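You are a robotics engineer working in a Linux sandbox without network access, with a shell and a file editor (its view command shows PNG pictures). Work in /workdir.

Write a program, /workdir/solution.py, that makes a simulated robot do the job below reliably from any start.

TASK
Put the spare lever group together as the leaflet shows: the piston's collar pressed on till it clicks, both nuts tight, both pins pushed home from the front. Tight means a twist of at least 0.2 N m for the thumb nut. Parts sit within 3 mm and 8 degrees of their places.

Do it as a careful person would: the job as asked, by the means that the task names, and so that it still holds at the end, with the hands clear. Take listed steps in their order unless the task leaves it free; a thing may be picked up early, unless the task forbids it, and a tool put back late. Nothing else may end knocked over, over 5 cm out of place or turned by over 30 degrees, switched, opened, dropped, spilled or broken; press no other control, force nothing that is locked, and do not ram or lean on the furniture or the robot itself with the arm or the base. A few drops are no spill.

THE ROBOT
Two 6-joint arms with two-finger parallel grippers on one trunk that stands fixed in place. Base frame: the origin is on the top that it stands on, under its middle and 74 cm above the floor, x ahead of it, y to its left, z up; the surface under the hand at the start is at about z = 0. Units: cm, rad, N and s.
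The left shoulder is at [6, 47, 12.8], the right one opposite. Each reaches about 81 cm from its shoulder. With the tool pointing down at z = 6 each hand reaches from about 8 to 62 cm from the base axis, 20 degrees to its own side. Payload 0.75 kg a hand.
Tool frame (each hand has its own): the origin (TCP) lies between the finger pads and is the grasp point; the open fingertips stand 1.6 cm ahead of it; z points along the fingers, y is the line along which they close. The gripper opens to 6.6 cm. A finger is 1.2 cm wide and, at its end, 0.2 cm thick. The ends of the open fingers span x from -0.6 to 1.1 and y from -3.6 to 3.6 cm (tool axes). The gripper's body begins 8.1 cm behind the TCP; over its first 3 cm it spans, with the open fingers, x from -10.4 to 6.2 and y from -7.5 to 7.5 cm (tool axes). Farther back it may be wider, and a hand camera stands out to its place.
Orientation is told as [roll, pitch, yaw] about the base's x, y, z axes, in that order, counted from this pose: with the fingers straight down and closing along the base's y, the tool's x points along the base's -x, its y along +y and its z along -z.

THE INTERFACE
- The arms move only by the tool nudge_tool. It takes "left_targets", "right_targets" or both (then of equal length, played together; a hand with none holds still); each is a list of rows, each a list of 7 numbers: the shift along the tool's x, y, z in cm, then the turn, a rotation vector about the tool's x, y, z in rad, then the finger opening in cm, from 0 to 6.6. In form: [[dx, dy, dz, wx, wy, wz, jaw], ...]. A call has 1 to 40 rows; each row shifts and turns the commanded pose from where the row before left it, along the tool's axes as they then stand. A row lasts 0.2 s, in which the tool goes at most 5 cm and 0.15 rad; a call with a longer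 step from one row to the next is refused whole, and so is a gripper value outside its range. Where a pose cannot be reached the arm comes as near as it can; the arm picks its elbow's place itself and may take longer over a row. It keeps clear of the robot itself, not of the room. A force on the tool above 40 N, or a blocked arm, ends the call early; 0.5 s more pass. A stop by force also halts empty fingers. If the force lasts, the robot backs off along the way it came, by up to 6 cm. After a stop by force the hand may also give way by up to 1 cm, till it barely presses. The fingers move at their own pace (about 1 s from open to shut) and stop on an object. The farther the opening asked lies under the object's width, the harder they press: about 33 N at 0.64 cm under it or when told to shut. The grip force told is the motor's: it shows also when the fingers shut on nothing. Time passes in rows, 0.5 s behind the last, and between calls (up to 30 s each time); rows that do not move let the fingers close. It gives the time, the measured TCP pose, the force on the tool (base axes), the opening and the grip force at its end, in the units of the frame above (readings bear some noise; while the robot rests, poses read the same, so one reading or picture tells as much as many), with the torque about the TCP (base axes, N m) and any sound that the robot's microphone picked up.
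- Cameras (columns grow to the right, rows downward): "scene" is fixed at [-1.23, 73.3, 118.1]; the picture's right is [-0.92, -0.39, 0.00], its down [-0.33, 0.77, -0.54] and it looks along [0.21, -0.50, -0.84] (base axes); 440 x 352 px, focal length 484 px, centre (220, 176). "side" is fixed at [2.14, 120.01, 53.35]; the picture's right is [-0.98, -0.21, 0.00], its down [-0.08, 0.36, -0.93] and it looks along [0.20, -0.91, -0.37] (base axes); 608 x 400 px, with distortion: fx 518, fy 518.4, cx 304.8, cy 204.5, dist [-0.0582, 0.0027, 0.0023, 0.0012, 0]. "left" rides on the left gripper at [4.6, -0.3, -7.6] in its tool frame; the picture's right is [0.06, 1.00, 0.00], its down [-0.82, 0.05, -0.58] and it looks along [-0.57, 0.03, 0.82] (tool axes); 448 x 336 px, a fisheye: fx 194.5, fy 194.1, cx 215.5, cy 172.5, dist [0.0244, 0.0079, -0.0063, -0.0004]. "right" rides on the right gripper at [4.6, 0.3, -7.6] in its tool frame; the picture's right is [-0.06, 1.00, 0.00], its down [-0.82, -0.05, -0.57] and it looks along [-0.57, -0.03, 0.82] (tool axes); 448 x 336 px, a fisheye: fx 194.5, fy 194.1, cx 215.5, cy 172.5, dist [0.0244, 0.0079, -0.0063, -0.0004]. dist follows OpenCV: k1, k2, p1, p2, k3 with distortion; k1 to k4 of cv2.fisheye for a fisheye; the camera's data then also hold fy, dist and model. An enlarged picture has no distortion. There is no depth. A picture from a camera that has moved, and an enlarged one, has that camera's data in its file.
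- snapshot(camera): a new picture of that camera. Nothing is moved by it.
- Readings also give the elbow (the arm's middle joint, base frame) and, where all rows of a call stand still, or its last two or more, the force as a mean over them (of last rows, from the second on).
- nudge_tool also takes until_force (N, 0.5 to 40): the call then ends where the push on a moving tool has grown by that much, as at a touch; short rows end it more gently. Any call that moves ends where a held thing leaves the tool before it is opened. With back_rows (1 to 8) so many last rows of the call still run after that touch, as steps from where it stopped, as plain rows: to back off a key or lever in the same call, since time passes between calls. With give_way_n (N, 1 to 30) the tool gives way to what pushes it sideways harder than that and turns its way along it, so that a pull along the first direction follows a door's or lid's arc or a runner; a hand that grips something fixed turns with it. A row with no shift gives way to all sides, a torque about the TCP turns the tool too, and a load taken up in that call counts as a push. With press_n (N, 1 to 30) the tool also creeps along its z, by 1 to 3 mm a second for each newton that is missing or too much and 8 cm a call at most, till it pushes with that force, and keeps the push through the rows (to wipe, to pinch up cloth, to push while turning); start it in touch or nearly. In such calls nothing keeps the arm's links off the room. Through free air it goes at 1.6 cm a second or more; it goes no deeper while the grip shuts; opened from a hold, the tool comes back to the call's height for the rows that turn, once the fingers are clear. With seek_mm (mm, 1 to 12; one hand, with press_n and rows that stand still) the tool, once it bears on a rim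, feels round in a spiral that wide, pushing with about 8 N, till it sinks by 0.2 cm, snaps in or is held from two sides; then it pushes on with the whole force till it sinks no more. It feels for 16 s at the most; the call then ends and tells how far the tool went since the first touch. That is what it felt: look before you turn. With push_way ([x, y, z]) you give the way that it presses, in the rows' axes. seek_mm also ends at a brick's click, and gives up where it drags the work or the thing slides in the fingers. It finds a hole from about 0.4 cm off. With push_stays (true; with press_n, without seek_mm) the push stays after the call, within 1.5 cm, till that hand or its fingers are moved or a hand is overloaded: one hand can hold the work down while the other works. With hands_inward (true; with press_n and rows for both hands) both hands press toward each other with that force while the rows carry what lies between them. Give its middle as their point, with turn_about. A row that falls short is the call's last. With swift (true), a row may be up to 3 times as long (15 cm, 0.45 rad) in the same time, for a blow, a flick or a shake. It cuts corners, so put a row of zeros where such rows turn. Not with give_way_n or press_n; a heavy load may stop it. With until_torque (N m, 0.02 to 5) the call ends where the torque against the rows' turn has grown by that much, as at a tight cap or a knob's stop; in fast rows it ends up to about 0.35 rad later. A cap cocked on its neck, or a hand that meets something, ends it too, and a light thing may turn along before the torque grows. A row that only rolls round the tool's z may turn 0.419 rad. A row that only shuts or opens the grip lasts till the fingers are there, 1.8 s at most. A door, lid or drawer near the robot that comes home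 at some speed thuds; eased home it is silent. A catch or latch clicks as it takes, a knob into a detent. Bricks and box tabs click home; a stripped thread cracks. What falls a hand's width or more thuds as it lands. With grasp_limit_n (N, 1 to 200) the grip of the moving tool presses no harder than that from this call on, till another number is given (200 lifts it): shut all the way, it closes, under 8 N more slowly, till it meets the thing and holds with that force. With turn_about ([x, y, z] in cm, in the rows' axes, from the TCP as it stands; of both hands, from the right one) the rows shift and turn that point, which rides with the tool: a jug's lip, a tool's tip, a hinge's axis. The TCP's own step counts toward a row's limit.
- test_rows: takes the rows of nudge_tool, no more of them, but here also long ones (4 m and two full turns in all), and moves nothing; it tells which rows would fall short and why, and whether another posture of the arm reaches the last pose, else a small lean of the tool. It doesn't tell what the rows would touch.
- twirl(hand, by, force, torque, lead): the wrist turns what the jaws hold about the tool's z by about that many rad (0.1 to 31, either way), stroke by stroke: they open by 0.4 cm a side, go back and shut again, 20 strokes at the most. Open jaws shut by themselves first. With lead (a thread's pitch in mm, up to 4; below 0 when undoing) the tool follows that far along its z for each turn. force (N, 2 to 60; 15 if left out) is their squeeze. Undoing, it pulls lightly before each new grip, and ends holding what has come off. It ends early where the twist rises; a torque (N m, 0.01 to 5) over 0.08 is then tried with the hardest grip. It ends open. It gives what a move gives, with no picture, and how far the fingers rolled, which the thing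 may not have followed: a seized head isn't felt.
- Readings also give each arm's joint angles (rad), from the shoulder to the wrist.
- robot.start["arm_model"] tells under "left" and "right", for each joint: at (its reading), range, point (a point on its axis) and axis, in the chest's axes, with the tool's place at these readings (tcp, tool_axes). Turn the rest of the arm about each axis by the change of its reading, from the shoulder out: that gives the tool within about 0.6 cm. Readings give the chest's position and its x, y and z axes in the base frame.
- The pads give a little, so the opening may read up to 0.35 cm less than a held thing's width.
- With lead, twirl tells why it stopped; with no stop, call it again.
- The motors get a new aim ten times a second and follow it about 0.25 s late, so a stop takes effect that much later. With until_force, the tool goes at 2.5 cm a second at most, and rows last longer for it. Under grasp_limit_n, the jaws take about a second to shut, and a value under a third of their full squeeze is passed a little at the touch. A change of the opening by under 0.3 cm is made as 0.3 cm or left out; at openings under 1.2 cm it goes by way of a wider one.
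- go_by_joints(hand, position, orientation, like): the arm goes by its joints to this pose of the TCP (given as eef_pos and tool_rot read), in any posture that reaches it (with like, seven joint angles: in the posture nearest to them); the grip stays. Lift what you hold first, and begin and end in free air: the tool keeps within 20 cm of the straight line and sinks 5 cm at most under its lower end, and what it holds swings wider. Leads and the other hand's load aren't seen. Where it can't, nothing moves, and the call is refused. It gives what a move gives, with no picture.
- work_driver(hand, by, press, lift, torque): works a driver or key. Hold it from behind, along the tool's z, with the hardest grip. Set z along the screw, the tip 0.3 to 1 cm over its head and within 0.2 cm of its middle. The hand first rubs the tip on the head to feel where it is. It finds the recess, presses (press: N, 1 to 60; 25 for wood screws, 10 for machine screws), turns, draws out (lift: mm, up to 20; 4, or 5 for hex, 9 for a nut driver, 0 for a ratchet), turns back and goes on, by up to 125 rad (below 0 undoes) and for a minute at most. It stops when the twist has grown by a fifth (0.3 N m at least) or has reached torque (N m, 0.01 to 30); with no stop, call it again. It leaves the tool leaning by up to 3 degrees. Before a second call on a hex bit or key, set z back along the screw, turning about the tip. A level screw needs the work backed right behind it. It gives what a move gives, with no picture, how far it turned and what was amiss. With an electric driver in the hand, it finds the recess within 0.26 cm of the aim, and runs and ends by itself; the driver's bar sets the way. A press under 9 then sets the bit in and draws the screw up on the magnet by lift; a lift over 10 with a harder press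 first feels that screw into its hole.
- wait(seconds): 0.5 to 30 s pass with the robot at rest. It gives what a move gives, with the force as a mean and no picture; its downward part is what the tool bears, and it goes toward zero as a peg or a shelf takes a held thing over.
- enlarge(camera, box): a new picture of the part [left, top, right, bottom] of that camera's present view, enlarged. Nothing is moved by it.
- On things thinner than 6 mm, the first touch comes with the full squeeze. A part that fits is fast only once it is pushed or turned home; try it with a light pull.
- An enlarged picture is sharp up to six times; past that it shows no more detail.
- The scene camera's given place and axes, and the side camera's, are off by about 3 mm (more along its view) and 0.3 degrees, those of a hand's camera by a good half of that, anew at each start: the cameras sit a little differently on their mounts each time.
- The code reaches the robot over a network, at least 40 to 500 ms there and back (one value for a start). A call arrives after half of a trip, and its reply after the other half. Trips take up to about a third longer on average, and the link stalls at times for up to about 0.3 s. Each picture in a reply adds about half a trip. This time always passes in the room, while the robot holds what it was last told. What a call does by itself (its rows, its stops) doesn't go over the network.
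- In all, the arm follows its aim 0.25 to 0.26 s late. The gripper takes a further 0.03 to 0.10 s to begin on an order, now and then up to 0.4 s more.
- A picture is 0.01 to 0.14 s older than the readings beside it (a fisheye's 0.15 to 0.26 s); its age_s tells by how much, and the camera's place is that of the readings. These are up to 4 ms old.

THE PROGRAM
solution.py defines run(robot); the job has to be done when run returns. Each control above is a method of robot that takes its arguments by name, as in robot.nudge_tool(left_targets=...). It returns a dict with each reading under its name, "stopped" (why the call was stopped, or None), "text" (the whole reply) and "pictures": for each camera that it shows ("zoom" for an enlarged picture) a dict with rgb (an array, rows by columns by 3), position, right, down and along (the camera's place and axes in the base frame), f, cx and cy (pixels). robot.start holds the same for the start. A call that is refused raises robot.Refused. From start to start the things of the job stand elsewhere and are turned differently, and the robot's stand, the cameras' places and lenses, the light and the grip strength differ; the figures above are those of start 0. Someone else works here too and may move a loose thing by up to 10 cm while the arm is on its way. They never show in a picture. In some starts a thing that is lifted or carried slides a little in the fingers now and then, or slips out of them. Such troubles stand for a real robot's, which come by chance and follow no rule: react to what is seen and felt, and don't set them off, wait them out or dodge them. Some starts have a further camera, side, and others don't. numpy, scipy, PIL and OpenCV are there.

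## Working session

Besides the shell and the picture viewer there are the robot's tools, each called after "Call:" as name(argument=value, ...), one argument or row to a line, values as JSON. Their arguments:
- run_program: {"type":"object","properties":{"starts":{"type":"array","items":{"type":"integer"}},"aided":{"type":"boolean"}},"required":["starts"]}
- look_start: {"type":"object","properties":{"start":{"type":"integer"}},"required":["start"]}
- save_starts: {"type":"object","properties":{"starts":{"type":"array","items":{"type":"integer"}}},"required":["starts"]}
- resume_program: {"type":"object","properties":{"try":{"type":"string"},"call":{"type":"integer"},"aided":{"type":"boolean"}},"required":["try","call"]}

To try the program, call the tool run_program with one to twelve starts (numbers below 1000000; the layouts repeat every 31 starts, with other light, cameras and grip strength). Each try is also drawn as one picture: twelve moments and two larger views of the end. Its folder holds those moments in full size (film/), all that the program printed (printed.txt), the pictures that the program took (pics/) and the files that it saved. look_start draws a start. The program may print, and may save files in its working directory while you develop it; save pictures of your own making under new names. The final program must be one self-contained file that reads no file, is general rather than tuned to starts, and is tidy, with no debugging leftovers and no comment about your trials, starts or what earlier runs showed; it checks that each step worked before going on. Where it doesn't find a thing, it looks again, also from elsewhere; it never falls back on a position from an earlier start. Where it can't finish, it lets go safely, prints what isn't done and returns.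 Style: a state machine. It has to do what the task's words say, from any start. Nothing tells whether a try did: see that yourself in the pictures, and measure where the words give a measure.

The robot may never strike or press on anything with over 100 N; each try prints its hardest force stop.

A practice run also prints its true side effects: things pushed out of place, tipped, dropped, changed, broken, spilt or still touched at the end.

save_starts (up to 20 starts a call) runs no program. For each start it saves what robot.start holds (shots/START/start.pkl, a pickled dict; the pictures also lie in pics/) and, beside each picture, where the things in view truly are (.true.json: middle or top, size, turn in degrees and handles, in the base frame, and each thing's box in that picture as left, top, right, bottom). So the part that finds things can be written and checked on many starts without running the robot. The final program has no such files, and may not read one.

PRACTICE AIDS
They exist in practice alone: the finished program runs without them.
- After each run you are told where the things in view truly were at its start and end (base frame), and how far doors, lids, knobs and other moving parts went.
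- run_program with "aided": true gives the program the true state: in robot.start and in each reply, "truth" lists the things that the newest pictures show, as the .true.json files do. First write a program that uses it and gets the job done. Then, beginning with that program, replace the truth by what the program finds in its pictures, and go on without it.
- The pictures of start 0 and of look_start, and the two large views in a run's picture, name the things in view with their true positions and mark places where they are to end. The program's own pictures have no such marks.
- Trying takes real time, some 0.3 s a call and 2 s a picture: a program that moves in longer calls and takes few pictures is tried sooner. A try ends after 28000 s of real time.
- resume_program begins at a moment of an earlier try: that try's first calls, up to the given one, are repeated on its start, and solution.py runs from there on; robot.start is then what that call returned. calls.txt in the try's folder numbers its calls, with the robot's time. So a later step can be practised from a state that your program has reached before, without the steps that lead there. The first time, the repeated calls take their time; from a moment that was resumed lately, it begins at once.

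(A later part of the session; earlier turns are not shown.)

```bash
cd /workdir && cat src/i_cell.py && cat src/l_job.py
```

```text
# ---------------------------------------------------------------- the robot and its table

STILL = [0.0] * 6
BODY_MARGIN = 3.3  # the robot keeps its hands about this far from its own body


class Trouble(Exception):
    """A step did not go as meant."""


class Cell:
    """The robot with what is known of the things before it: moving, looking and gripping."""

    def __init__(self, robot):
        self.robot, self.belief = robot, Belief()
        self.arms = [Arm(name, robot.start, self.belief) for name in ("left", "right")]
        self.fixed_cameras = [Camera(self.belief, name, data) for name, data in robot.start["pictures"].items()
                              if name not in ("left", "right")]
        self.things, self.clutter, self.snapped = [], Unsurveyed, False

    def add(self, kind):
        self.things.append(Thing(self.belief, kind))
        return self.things[-1]

    def other(self, arm):
        return self.arms[arm is self.arms[0]]

    def stands(self, margin=0.0):
        """The parts of the robot that stay where they are."""
        solids = [column(4.7 + margin, 0, 6), column(3.3 + margin, 6, 24)]
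        for arm in self.arms:
            at = shift(*arm.shoulder[:2])
            solids += [column(10.5, 0, 0.9, at=at), column(6.5 + margin, 0, 8, at=at), column(5 + margin, 8, 18, at=at)]
        return solids

    def solids(self, without=()):
        """The solids of the things; one that is lost may still be where it was."""
        return [s for t in self.things if t.placed and t not in without for s in t.solids()]

    def room(self, arm, without=(), alone=False):
        """All that the arm has to keep clear of; `alone` takes the other arm to be out of the way."""
        others = [] if alone else self.other(arm).solids()
        return Room(self.stands(BODY_MARGIN) + self.solids([*without, arm.held]) + others, self.clutter)

    # moving

    def note(self, reply):
        for arm in self.arms:
            arm.read(reply)
        heard = " ".join(line for line in reply["text"].splitlines() if line.startswith("heard"))
        self.snapped |= "snap" in heard or "click" in heard
        return reply

    def attempt(self, arm, rows, **options):
        """Play rows, with the jaw as it is where they do not set it; tells why the robot stopped, if it did."""
        for first in range(0, len(rows), 40):
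            targets = [(row + [arm.jaw])[:7] for row in rows[first:first + 40]]
            reply = self.note(self.robot.nudge_tool(**{arm.name + "_targets": targets}, **options))
            if reply["stopped"]:
                arm.forget_aim()
                return reply["stopped"]
            if "out of reach" in reply["text"]:
                arm.lose_aim()
                return "fell short"
        return ""

    def play(self, arm, rows, **options):
        stopped = self.attempt(arm, rows, **options)
        if stopped:
            raise Trouble(f"the {arm.name} arm {stopped}")

    def drive(self, arm, postures, speed, free=True):
        """Move through postures at `speed` cm a row; unless the way is `free`, a shortfall is taken as a touch."""
        before = arm.q
        self.play(arm, arm.rows_through(postures, speed) + [STILL])
        far, short = np.abs(arm.q - before).max(), gap(arm.world(), arm.pose_at(postures[-1]))
        if norm(short[:3]) > 3.0 or norm(short[3:]) > 0.15:
            arm.lose_aim()
            raise Trouble(f"the {arm.name} arm did not get there")
        if free or norm(short[:3]) < 0.35:
            arm.book(far, free)
        self.belief.loosen(arm, np.eye(6) * 1e-6 * min(1.0, far / 0.5 + 0.01))

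    def load_of(self, arm):
        return carry(arm.held.pose, arm.held.kind.points) if arm.held else NO_LOAD

    def route(self, arm, goal):
        return route(arm, goal, max(arm.width, arm.jaw), self.room(arm), self.load_of(arm))

    def travel(self, arm, goal, on_top=None):
        """Go to a posture in free air; `on_top` is called before the way down."""
        legs = self.route(arm, goal)
        if legs is None:
            raise Trouble(f"no free way for the {arm.name} arm")
        for postures, speed, then in zip(legs, (3.2, 2.5), (on_top, None)):
            postures = [b for a, b in zip([arm.q, *postures], postures) if np.abs(b - a).max() > 0.01]
            if postures:
                self.drive(arm, postures, speed)
            if then:
                then(arm)

    def miss(self, arm, goal, point, way):
        """How far `point` (in the tool's frame) is off its goal across and along `way`, and the turn that is left."""
        here = arm.world()
        off = carry(goal, point) - carry(here, point)
        return norm(off - way * (off @ way)), float(off @ way), norm(gap(here, goal)[3:])

    def step(self, arm, goal, point, way, along, speed, free):
        q = arm.reach(goal, 1.0)
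        if q is None:
            raise Trouble(f"out of the {arm.name} arm's reach")
        if np.abs(q - arm.q).max() < 0.05:
            q = arm.step_toward(goal, point, way, along)
        self.drive(arm, [q], speed, free)

    def settle(self, arm, goal, point=PINCH, way=-UP, tolerance=0.08, slack=0.2, tries=5, speed=0.6):
        """Correct the tool's pose till `point` is within `tolerance` of its goal, and within `slack` along `way`."""
        for _ in range(tries):
            across, along, turn = self.miss(arm, goal, point, way)
            if across < tolerance and abs(along) < slack and turn < 0.012 + 0.05 * tolerance:
                break
            self.step(arm, goal, point, way, 0.6 * slack, speed, True)

    def ease(self, arm, goal, step, point=PINCH):
        """Go straight to a pose in corrected steps, unless something holds the tool back; tells how far is left."""
        first, last = arm.world() @ shift(*point), goal @ shift(*point)
        line = last[:3, 3] - first[:3, 3]
        way, count = unit(line), max(1, int(math.ceil(norm(line) / step - 0.2)))
        for done in range(1, count + 3):
            pose = blend(first, last, min(1.0, done / count)) @ shift(*-np.array(point))
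            self.step(arm, pose, point, way, 0.07, 0.35, False)
            short = self.miss(arm, pose, point, way)[1]
            if short > 0.45 or done >= count and short < 0.12:
                break
        return self.miss(arm, goal, point, way)[1]

    def shove(self, arm, way, distance):
        """Move the arm's aim straight on, whatever holds the tool; tells how far the tool went, or None if it was stopped."""
        before, aim = carry(arm.world(), PINCH), arm.pose_at(arm.aim + arm.offsets)
        goal = arm_angles(arm.shoulder, shift(*way * distance) @ aim) - arm.offsets
        rows = rows_between([arm.pose_at(q) for q in np.linspace(arm.aim, goal, int(abs(distance) / 0.2) + 2)])
        arm.aim = goal
        stopped = self.attempt(arm, rows + [STILL] * 3)
        return None if stopped else float((carry(arm.world(), PINCH) - before) @ way)

    def set_jaw(self, arm, width, rows=1, **options):
        arm.jaw = float(np.clip(width, 0, JAW_MAX))
        self.play(arm, [STILL] * rows, **options)

    # looking

    def picture(self, camera, points=None, least=90):
        """A new picture; enlarged round these points, if there are any."""
        if points is None:
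            return Picture(self.robot.snapshot(camera=camera.name)["pictures"][camera.name])
        lens = camera.lens
        uv = lens.project(carry(inv(camera.world()), points))
        low, high = uv.min(0) - 8, uv.max(0) + 8
        grow = np.maximum(least - (high - low), 0) / 2
        limits = ((lens.centre - (130, 170), lens.centre + (130, 110)) if lens.lens == "fisheye"
                  else ((0, 0), (lens.width, lens.height)))
        low = np.clip(low - grow, np.maximum(limits[0], 0), np.subtract(limits[1], least))
        high = np.clip(high + grow, low + least, limits[1])
        return Picture(self.robot.enlarge(camera=camera.name, box=[int(v) for v in (*low, *high)])["pictures"]["zoom"])

    def view(self, camera, points=None):
        picture = self.picture(camera, points, 60)
        arms = [s for arm in self.arms if arm is not camera.holder for s in arm.solids()]
        return View(picture, camera, self.stands() + arms)

    def blockers(self, camera, thing):
        """What may hide a part of this thing from the camera, in the camera's axes."""
        back = inv(camera.world())
        found = []
        if camera.holder:
            found.append((inv(camera.pose), finger_body(camera.holder.width)))
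        aim = carry(back, thing.middle())
        for other in self.things:
            spot = carry(back, other.middle())
            apart = math.acos(np.clip(unit(aim) @ unit(spot), -1, 1))
            sizes = sum(math.asin(min(1.0, t.kind.radius / norm(p))) for t, p in ((thing, aim), (other, spot)))
            if other is not thing and not other.lost and apart < sizes + 0.05:
                found.append((back @ other.world(), other.body()))
        return found

    def is_hidden(self, camera, thing):
        """Whether other things hide nearly all of this one from the camera."""
        seen, whole = (len(edge_samples(camera.lens, thing.body(), inv(camera.world()) @ thing.world(), blockers, 3)[0])
                       for blockers in (self.blockers(camera, thing), ()))
        return seen < 0.2 * whole

    def measure(self, picture, camera, thing, least=0.36, starts=()):
        """Fit a thing to the picture near where it is believed to be, and learn from that; None if it isn't there."""
        expected, blockers = self.belief.expect(camera, thing, thing.kind.radius), self.blockers(camera, thing)
        fits = ([refine(picture, thing.body(), start, *expected[:2], blockers) for start in starts]
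                or [locate(picture, thing.body(), *expected[:2], blockers)])
        fit = max(filter(None, fits), key=lambda f: f.score, default=None)
        should_show = len(edge_samples(picture, thing.body(), expected[0], blockers, 4)[0])
        if fit is None or fit.count < max(20, 0.3 * should_show) or fit.score < least:
            return None
        off = gap(expected[0], fit.pose)
        if off @ np.linalg.solve(expected[1], off) > 40:
            return None
        self.belief.learn(expected, fit)
        return fit

    def measure_fingers(self, arm):
        """Learn how the camera sits on the hand from where it sees the fingertips."""
        tips = carry(arm.world(), [(x, y * (arm.width / 2 + 1.5), z) for x, z in ((-1.5, 0), (1.5, 1.6)) for y in (1, -1)])
        picture = self.picture(arm.camera, tips)
        expected = self.belief.expect(arm.camera, arm.fingers, 4.0)
        fit = locate(picture, finger_body(arm.width), *expected[:2])
        if fit and fit.score > 0.55:
            self.belief.learn(expected, fit)


# ---------------------------------------------------------------- the job

TRIES_A_STEP = 7
EASY_REACH = 59.7
SEATED_WITHIN = 0.3, math.radians(6)


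class Step:
    """A step of the leaflet: a part to bring to its place, or an `action` on a part that is there."""

    def __init__(self, text, thing, place=None, guides=(), action=None):
        self.text, self.thing, self.place, self.guides, self.action = text, thing, place, list(guides), action
        self.done, self.troubles, self.relays, self.shunned = False, 0, 0, []


class Job:
    """The state machine: each state does its work and gives the next state."""

    def __init__(self, robot):
        self.cell = cell = Fitter(robot)
        head, board, liner, piston = (cell.add(kind) for kind in (HEAD, BOARD, LINER, PISTON))
        low_seal, high_seal, collar, spacer, *nuts = (cell.add(kind) for kind in (SEAL, SEAL, COLLAR, SPACER, NUT, NUT))
        cover, lever, *pins = stocked = [cell.add(kind) for kind, _ in ON_BOARD]
        for thing, (kind, pose) in zip(stocked, ON_BOARD):
            berth = Place(board, pose, 2.9, axis=FRONT) if kind is PIN else None
            thing.put(pose, spread(0.06, 0.03, 0.006, 0.008), board, berth)
        self.head, self.piston, on_rod = head, piston, [head, piston]

        def seat(text, thing, guides, z, *way_in):
            return Step(text, thing, Place(head, shift(z=z), *way_in), guides)

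        self.steps = [
            seat("put the liner in", liner, [head], 3.2, 6.5, 1.15, [5.92]),
            seat("put the piston in", piston, [head], 3.0, 7.2, 0.05, [6.6]),
            seat("put the first seal on", low_seal, on_rod, 3.8, 12.6, 5.75, [12.0, 5.8]),
            seat("put the spacer ring on", spacer, on_rod, 4.6, 11.8, 4.9, [11.2, 5.0]),
            seat("put the second seal on", high_seal, on_rod, 5.4, 11.0, 4.15, [10.4, 4.2]),
            seat("put the collar on", collar, on_rod, 6.2, 10.2, 4.4, [9.6, 7.8]),
            Step("press the collar till it clicks", collar, action=partial(cell.press_collar, collar, piston)),
            seat("put the cover on", cover, on_rod, 9.6, 6.8, 1.85, [6.2, 1.92])]
        for nut, y in zip(nuts, (STUD_Y, -STUD_Y)):
            self.steps += [Step("start a thumb nut", nut, Place(head, shift(0, y, 11.3), 1.2, 0.7), [head]),
                           Step("run a thumb nut down", nut, action=partial(self.turn_nut, nut, cell.run_down))]
        self.steps += [Step("tighten a thumb nut", nut, action=partial(self.turn_nut, nut, cell.tighten))
                       for nut in reversed(nuts)]
        self.steps += [Step("turn the piston rod into line", piston, action=partial(cell.square_piston, piston)),
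                       Step("put the lever on", lever, Place(head, shift(0.08, 0, PIVOT_Z), 2.6, 0.05, [1.8]), on_rod)]
        self.steps += [Step("put a pin in", pin, PinHole(lever, x, slides=x == POST_X), [lever, head])
                       for pin, x in zip(pins, (POST_X, 0.0))]
        self.steps += [Step("push a pin home", pin, action=partial(cell.push_pin, pin)) for pin in reversed(pins)]
        self.step, self.move, self.state = self.steps[0], None, self.survey

    def run(self):
        while self.state:
            try:
                self.state = self.state()
            except Exception as trouble:
                print(f"Trouble while trying to {self.step.text}: {trouble}")
                self.step.troubles += 1
                self.state = {self.give_up: self.finish, self.finish: None}.get(self.state, self.recover)
        undone = [step.text for step in self.steps if not step.done]
        print("Not done: " + "; ".join(undone) if undone else "The lever group is put together.")

    def survey(self):
        self.cell.survey()
        return self.draw_closer

    def draw_closer(self):
        if self.head.found and min(norm((self.head.pose[:3, 3] - arm.shoulder)[:2]) for arm in self.cell.arms) > EASY_REACH:
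            self.cell.draw_closer(self.head)
        return self.choose

    def choose(self):
        cell = self.cell
        for step in self.steps:
            step.done &= step.thing.berth is not None
        if all(step.done for step in self.steps):
            return self.finish
        self.step = step = next(step for step in self.steps if not step.done)
        if max(step.troubles, step.relays) >= TRIES_A_STEP:
            return self.give_up
        if cell.missing():
            return self.search
        if step.action:
            return self.fasten
        if step.thing.berth is step.place:
            return self.check
        return self.fit if any(arm.held for arm in cell.arms) else self.fetch

    def search(self):
        self.cell.search()
        for thing in self.cell.missing():
            thing.may_have_fallen = True
        if self.cell.missing():
            raise Trouble("not found: " + ", ".join(thing.kind.name for thing in self.cell.missing()))
        return self.choose

    def fetch(self):
        cell, thing = self.cell, self.step.thing
        cell.reckon_with(thing.kind.kg)
        move = first_move(thing, self.step.place, cell.rooms(thing), self.step.shunned)
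        if move is None:
            return self.make_room
        self.move = move
        cell.take(thing, move)
        return self.fit

    def make_room(self):
        """There is no grip for the step's part; take a loose part that is near it away."""
        cell, thing = self.cell, self.step.thing
        loose = [t for t in cell.things if t is not thing and t.kind in ALIKE and not t.holder]
        for other in sorted(loose, key=lambda t: norm(t.middle() - thing.middle())):
            move = move_away(other, thing.middle(), cell.rooms(other))
            if move:
                self.move = move
                cell.take(other, move)
                return self.fit
        raise Trouble(f"no grip for the {thing.kind.name}")

    def fit(self):
        cell, step, arm, place = self.cell, self.step, self.move.arm, self.move.place
        thing, home = arm.held, place is step.place
        turn = cell.bring(arm, place, step.guides if home else [])
        if home and thing.kind is NUT:
            cell.start_nut(arm, place, turn)
        cell.let_go(arm, place, turn)
        if home:
            return self.check
        step.relays += 1
        cell.sight(arm, thing)
        return self.choose

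    def check(self):
        """See or feel that the part is in its place; if it is not, it is taken again from where it is."""
        cell, step, arm = self.cell, self.step, self.move.arm
        thing, kind = step.thing, step.thing.kind
        if kind is COVER:
            arm, height = cell.press_cover(thing, self.piston)
            step.done = abs(height) < 0.35
            if not step.done:
                thing.put(shift(z=height) @ thing.pose, spread(0.2, 0.3, 0.08, 0.06), thing.holder, thing.berth)
                cell.look(arm, [thing])
        elif kind is PIN:
            cell.doubt_after_push(step.place)
            cell.sight_all(arm, step.guides[::-1])
            step.done = cell.gauge_pin(arm, thing) < 0.8 and step.place.slid() < 0.55
        elif kind in STACKED:
            cameras = [arm.camera, cell.other(arm).camera, *cell.fixed_cameras]
            step.done = any(cell.sees_stacked(camera, thing) for camera in cameras)
            if not step.done:
                thing.lose([thing.whereabouts(), thing.taken_from])
                raise Trouble(f"the {kind.name} is not seen in the liner")
        else:
            seat = thing.pose
            cell.belief.loosen(thing, spread(0.15 * (kind is LEVER), 0.3, 0.02, 0.02))
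            if not cell.look(arm, [*step.guides[:1], thing])[-1]:
                cell.sight(arm, thing)
            off = gap(seat, thing.pose)
            thing.correct(np.r_[UP * max(0.0, -off[2]), 0, 0, 0])
            step.done = max(norm(off[:2]), off[2]) < SEATED_WITHIN[0] and norm(off[3:5]) < SEATED_WITHIN[1]
        if not step.done:
            return self.take_again()
        return self.choose

    def take_again(self):
        print(f"The {self.step.thing.kind.name} is not in its place; taking it again.")
        self.step.troubles += 1
        return self.fetch if self.step.troubles < TRIES_A_STEP else self.give_up

    def fasten(self):
        self.step.action()
        self.step.done = True
        return self.choose

    def turn_nut(self, nut, how):
        strokes = self.cell.grasp_nut(nut)
        how(strokes)
        self.cell.withdraw(strokes.arm, [nut])

    def recover(self):
        """Get both hands into free air; a part that keeps giving trouble is set down and gripped anew."""
        cell = self.cell
        if self.step.troubles > TRIES_A_STEP + 2:
            return self.give_up
        if self.move and self.step.troubles > 1:
            self.step.shunned.append(self.move)
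        for arm in cell.arms:
            cell.check_load(arm, self.move and self.move.place)
            cell.retreat(arm)
            thing = arm.held
            if thing and self.step.troubles % 2 == 0 and cell.set_down(arm):
                cell.sight(arm, thing)
        return self.survey if cell.clutter is Unsurveyed else self.choose

    def give_up(self):
        for arm in self.cell.arms:
            if arm.held:
                self.cell.set_down(arm, anyhow=True)
        return self.finish

    def finish(self):
        for arm in self.cell.arms:
            self.cell.park(arm)


def run(robot):
    Job(robot).run()
```

```bash
cd /workdir && grep -a "PRINT\|FELL\|stopped" runs/068_start244/log.txt | cut -c1-220 | head -30; echo; grep -a "PRINT\|FELL\|stopped" runs/069_start253/log.txt | cut -c1-220 | head -40; cat dev/x12.py dev/x13.py dev/x7.py
```

```text
 123  123.2  PRINT Trouble while trying to put the liner in: the left arm DROP
 140  130.7  FELL liner found calls 17 [([35.8, 27.1, 2.9], 87, [-3.2, -27.9, 3.0])]
 207  253.6  PRINT Trouble while trying to put the liner in: the left arm DROP
 226  260.9  FELL liner found calls 19 [([30.8, 8.9, 2.9], 87, [0.9, -9.5, 2.9])]
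 242  314.7     . nudge l 13  pos [11.07 10.59  5.88] F [ 0.7 -0.4 -0.1] M [ 0.03 -0.05 -0.03] w 0.0 21.4 ['stopped in row 11 (left hand): the held thing left the tool; the commanded pose is now the measured one'] 
 242  314.7  PRINT Trouble while trying to put the liner in: the left arm stopped in row 11 (left hand): the held thing left the tool; the commanded pose is now the measured one
 255  335.0   . nudge l 10  pos [32.1   8.03  8.65] F [ 2.5 -0.5  1.9] M [-0.1   0.   -0.02] w 6.58 0.2 ['stops so far: 1, the hardest at 40 N', 'stopped in row 10 (left hand): the force on the tool passed its limit at 4
 255  335.0  PRINT Trouble while trying to put the liner in: the left arm stopped in row 10 (left hand): the force on the tool passed its limit at 40 N (the readings are from after the stop); the commanded pose is now th
 256  339.8  PRINT Trouble while trying to put the liner in: no grip for the liner
 258  361.1  PRINT Not done: put the liner in; put the piston in; put the first seal on; put the spacer ring on; put the second seal on; put the collar on; press the collar till it clicks; put the cover on; turn the pist

 201  269.4  PRINT Trouble while trying to put the first seal on: the right arm DROP
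 209  277.8  FELL seal found calls 8 [([21.6, 22.0, 0.4], 0, [-5.7, 31.7, 0.4]), ([13.6, 2.3, 0.4], 0, [-17.6, 14.1, 0.4])]
 225  303.6  PRINT Trouble while trying to put the first seal on: the right arm DROP
 233  309.9  FELL seal found calls 8 [([21.6, 22.0, 0.4], 0, [-5.7, 31.7, 0.4]), ([16.9, 2.0, 0.4], 180, [-14.4, 13.1, 0.4])]
 247  334.1  PRINT Trouble while trying to put the first seal on: the right arm DROP
 254  340.5  FELL seal found calls 7 [([21.6, 22.0, 0.4], 0, [-5.7, 31.7, 0.4]), ([16.6, 2.7, 0.4], 180, [-14.6, 13.9, 0.4])]
 307  416.3  PRINT Trouble while trying to put the spacer ring on: the left arm DROP
 314  424.1  FELL spacer ring found calls 7 [([30.4, 26.9, 0.4], 0, [3.9, 34.8, 0.5])]
 327  444.7  PRINT Trouble while trying to put the spacer ring on: the left arm DROP
 334  450.9  FELL spacer ring found calls 7 [([23.0, 31.1, 0.4], 0, [-2.5, 40.4, 0.5])]
 347  476.8  PRINT Trouble while trying to put the spacer ring on: the left arm DROP
 354  483.0  FELL spacer ring found calls 7 [([24.0, 27.5, 0.4], 0, [-2.3, 36.7, 0.4])]
 402  562.3  PRINT Trouble while trying to put the second seal on: the left arm DROP
 408  568.5  FELL seal found calls 6 [([15.6, 31.4, 0.4], 180, [-9.8, 41.9, 0.4]), ([32.9, -8.0, 4.2], 180, [-0.8, -0.2, 4.2])]
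 421  593.9  PRINT Trouble while trying to put the second seal on: the left arm DROP
 431  600.2  FELL seal found calls 10 [([19.2, 23.6, 0.4], 180, [-7.8, 33.5, 0.4]), ([32.9, -8.0, 4.2], 180, [-0.8, -0.2, 4.2])]
 444  626.3  PRINT Trouble while trying to put the second seal on: the left arm DROP
 450  632.6  FELL seal found calls 6 [([17.1, 22.8, 0.4], 180, [-10.0, 33.2, 0.4]), ([32.9, -8.0, 4.2], 180, [-0.8, -0.2, 4.2])]
 497  707.4  PRINT Trouble while trying to put the collar on: the collar is not where it was
 524  739.4  PRINT Trouble while trying to put the collar on: the right arm DROP
 535  745.6  FELL collar found calls 11 [([31.7, -0.3, 0.8], 0, [-0.5, 7.6, 0.8])]
 543  767.5   . nudge l 15  pos [32.95  0.5  11.71] F [-5.5  7.6  3.1] M [-0.19 -0.22  0.16] w 4.03 0.0 ['stops so far: 1, the hardest at 55 N', 'stopped in row 11 (left hand): the force on the tool passed its limit at 5
 543  767.5  PRINT Trouble while trying to put the collar on: the left arm stopped in row 11 (left hand): the force on the tool passed its limit at 55 N (the readings are from after the stop); the commanded pose is now t
 582  825.5  PRINT Not done: press the collar till it clicks; put the cover on; turn the piston rod into line; put the lever on
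# rehearsal on top of x7: the fingers let each part go once or twice on its real way
_attempt=Cell.attempt
G.drops={}; G.rng=None; G.job=None; G.ndrop=0
def attempt(self,arm,rows,**o):
    th=arm.held; job=G.job
    if (th and job and th.kind not in (NUT,PIN) and len(rows)>=12 and not o and G.carrying and job.move.place is job.step.place
            and G.drops.get(id(th),0)<DEV.get('times',1) and th.kind.name in DEV.get('kinds',th.kind.name)):
        G.drops[id(th)]=G.drops.get(id(th),0)+1; G.ndrop+=1
        k=int(G.rng.integers(5,min(len(rows)-2,DEV.get('late',24))))
        jaw=min(6.6,arm.grip_width+0.5)
        rows=[(r+[arm.jaw])[:7] for r in rows[:k-2]]+[r[:6]+[jaw] for r in rows[k-2:k+1]]+[STILL+[0.0]]*6
        _attempt(self,arm,rows); arm.forget_aim(); job.step.troubles-=1; G.nt=0
        say('DROPPED',th.kind.name,k,arm.world()[:3,3]); G.fell=th; G.fell_at=G.n
        return 'DROP'
    return _attempt(self,arm,rows,**o)
Cell.attempt=attempt
G.carrying=False; G.fell=None
_approach=Hands.approach
def approach(self,arm,goal):
    G.carrying=bool(arm.held)
    try: return _approach(self,arm,goal)
    finally: G.carrying=False
Hands.approach=approach
_search=Job.search
def search(self):
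    try: return _search(self)
    finally:
        if G.fell:
            ts=[t for t in truth_list(G.last or {}) if NAMES.get(t['name']) is G.fell.kind]
            say('FELL',G.fell.kind.name,'found' if G.fell.found else 'LOST','calls',G.n-G.fell_at,[(t['centre'],t['tilt'],carry(inv(self.head.world()),t['centre']).round(1).tolist()) for t in ts])
            G.fell=None
Job.search=search
_p=print
def print(*a):
    if 'DROP' in a[0]: say('PRINT',*a)
    else: _p(*a)
_run=Job.run
def job_run(self):
    G.job=self; G.rng=np.random.default_rng(int(abs(self.cell.robot.start['left_eef_pos'][0])*1000)+DEV.get('seed',0))
    self.steps=[s for s in self.steps if s.thing.kind not in (NUT,PIN)]
    _run(self); _print('drops',G.ndrop)
Job.run=job_run
# resume from whichever of several checkpoints matches robot.start; stop one step later
traced(Finder,'spot_perched')
_lk=View.likeliest
def likeliest(self,kind,poses):
    t0=time.process_time(); r=_lk(self,kind,poses)
    say('   likeliest',len(poses),[(p[:3,3].round(1).tolist(),round(math.degrees(tilt_of(p)))) for p in r],f'cpu {time.process_time()-t0:.1f}')
    return r
View.likeliest=likeliest
_run0=run
def run(robot):
    if DEV.get('among'):
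        import glob
        def off(p):
            j=Loader(open(p,'rb')).load()[1]
            return sum(norm(Arm(a.name,robot.start,Belief()).reading-a.reading) if 0 else norm(np.array(robot.start[a.name+'_eef_pos'])-a.pose_at(a.reading)[:3,3]) for a in j.cell.arms)
        ps=['/workdir/runs/%s_start%s/ck_%s.pkl'%tuple(a.split(':')) for a in DEV['among'].split()]
        DEV['from_']=min(ps,key=off); say('FROM',DEV['from_'],off(DEV['from_']))
        DEV['stop']=sum(s.done for s in Loader(open(DEV['from_'],'rb')).load()[1].steps)+DEV.get('more',1)
    _run0(robot)
_print=print
def print(*a):
    say('PRINT',*a); _print(f'[{G.n}]',' '.join(map(str,a)).replace('Trouble while trying to','T:')[:105])
def state_traced(name):
    f=getattr(Job,name)
    @functools.wraps(f)
    def g(self):
        if name=='choose' and DEV.get('ck',1):
            k=sum(s.done for s in self.steps)
            if k!=getattr(G,'k',-1) and not self.cell.missing():
                G.k=k; self.state=self.choose; checkpoint(self,f'{k:02d}')
                if k>=DEV.get('stop',99): return None
        if name!='choose': say('STATE',name,'|',self.step.text,f'| real {time.time()-G.t0:.0f} cpu {time.process_time():.0f}')
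        try: r=f(self)
        except Exception as e_:
            if not isinstance(e_,Trouble): say('BUG',traceback.format_exc()); _print('BUG',repr(e_))
            say('TRACE',' < '.join(f.name for f in traceback.extract_tb(sys.exc_info()[2])[::-1] if f.name not in('g','wrapped','w')))
            G.nt=getattr(G,'nt',0)+1
            if G.nt<5: checkpoint(self,f't{G.n}')
            raise
        if name in('fetch','make_room') and r==self.fit: say('PLAN',self.move.arm.name,f'cost {self.move.cost:.2f} grip {self.move.grip.cost:.2f}','home' if self.move.place is self.step.place else 'RELAY')
        return r
    setattr(Job,name,g)
for n in ('survey','draw_closer','choose','search','fetch','make_room','fit','check','fasten','recover','give_up','finish'): state_traced(n)
TRIES_A_STEP=DEV.get('tries',TRIES_A_STEP)
def run(robot):
    tap=Tap(robot)
    try:
        if DEV.get('from_'):
            job=restore(DEV['from_'],tap); job.cell.robot=tap; G.last=robot.start; G.k=sum(s.done for s in job.steps)
            for s_ in job.steps: s_.__dict__.setdefault('relays',0)
            for s_ in job.steps:
                if s_.thing.kind is PIN and s_.place and not isinstance(s_.place,PinHole): s_.place.__class__=PinHole; s_.place.slides=s_.place.pose[0,3]<-1
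            if DEV.get('hook'): exec(DEV['hook'])
            if 'ck_t' in DEV['from_']: job.step.troubles+=1; job.state=job.recover
        else: job=Job(tap)
        job.run()
    except Exception:
        say(traceback.format_exc()); _print(traceback.format_exc()[-600:])
    finish()
```

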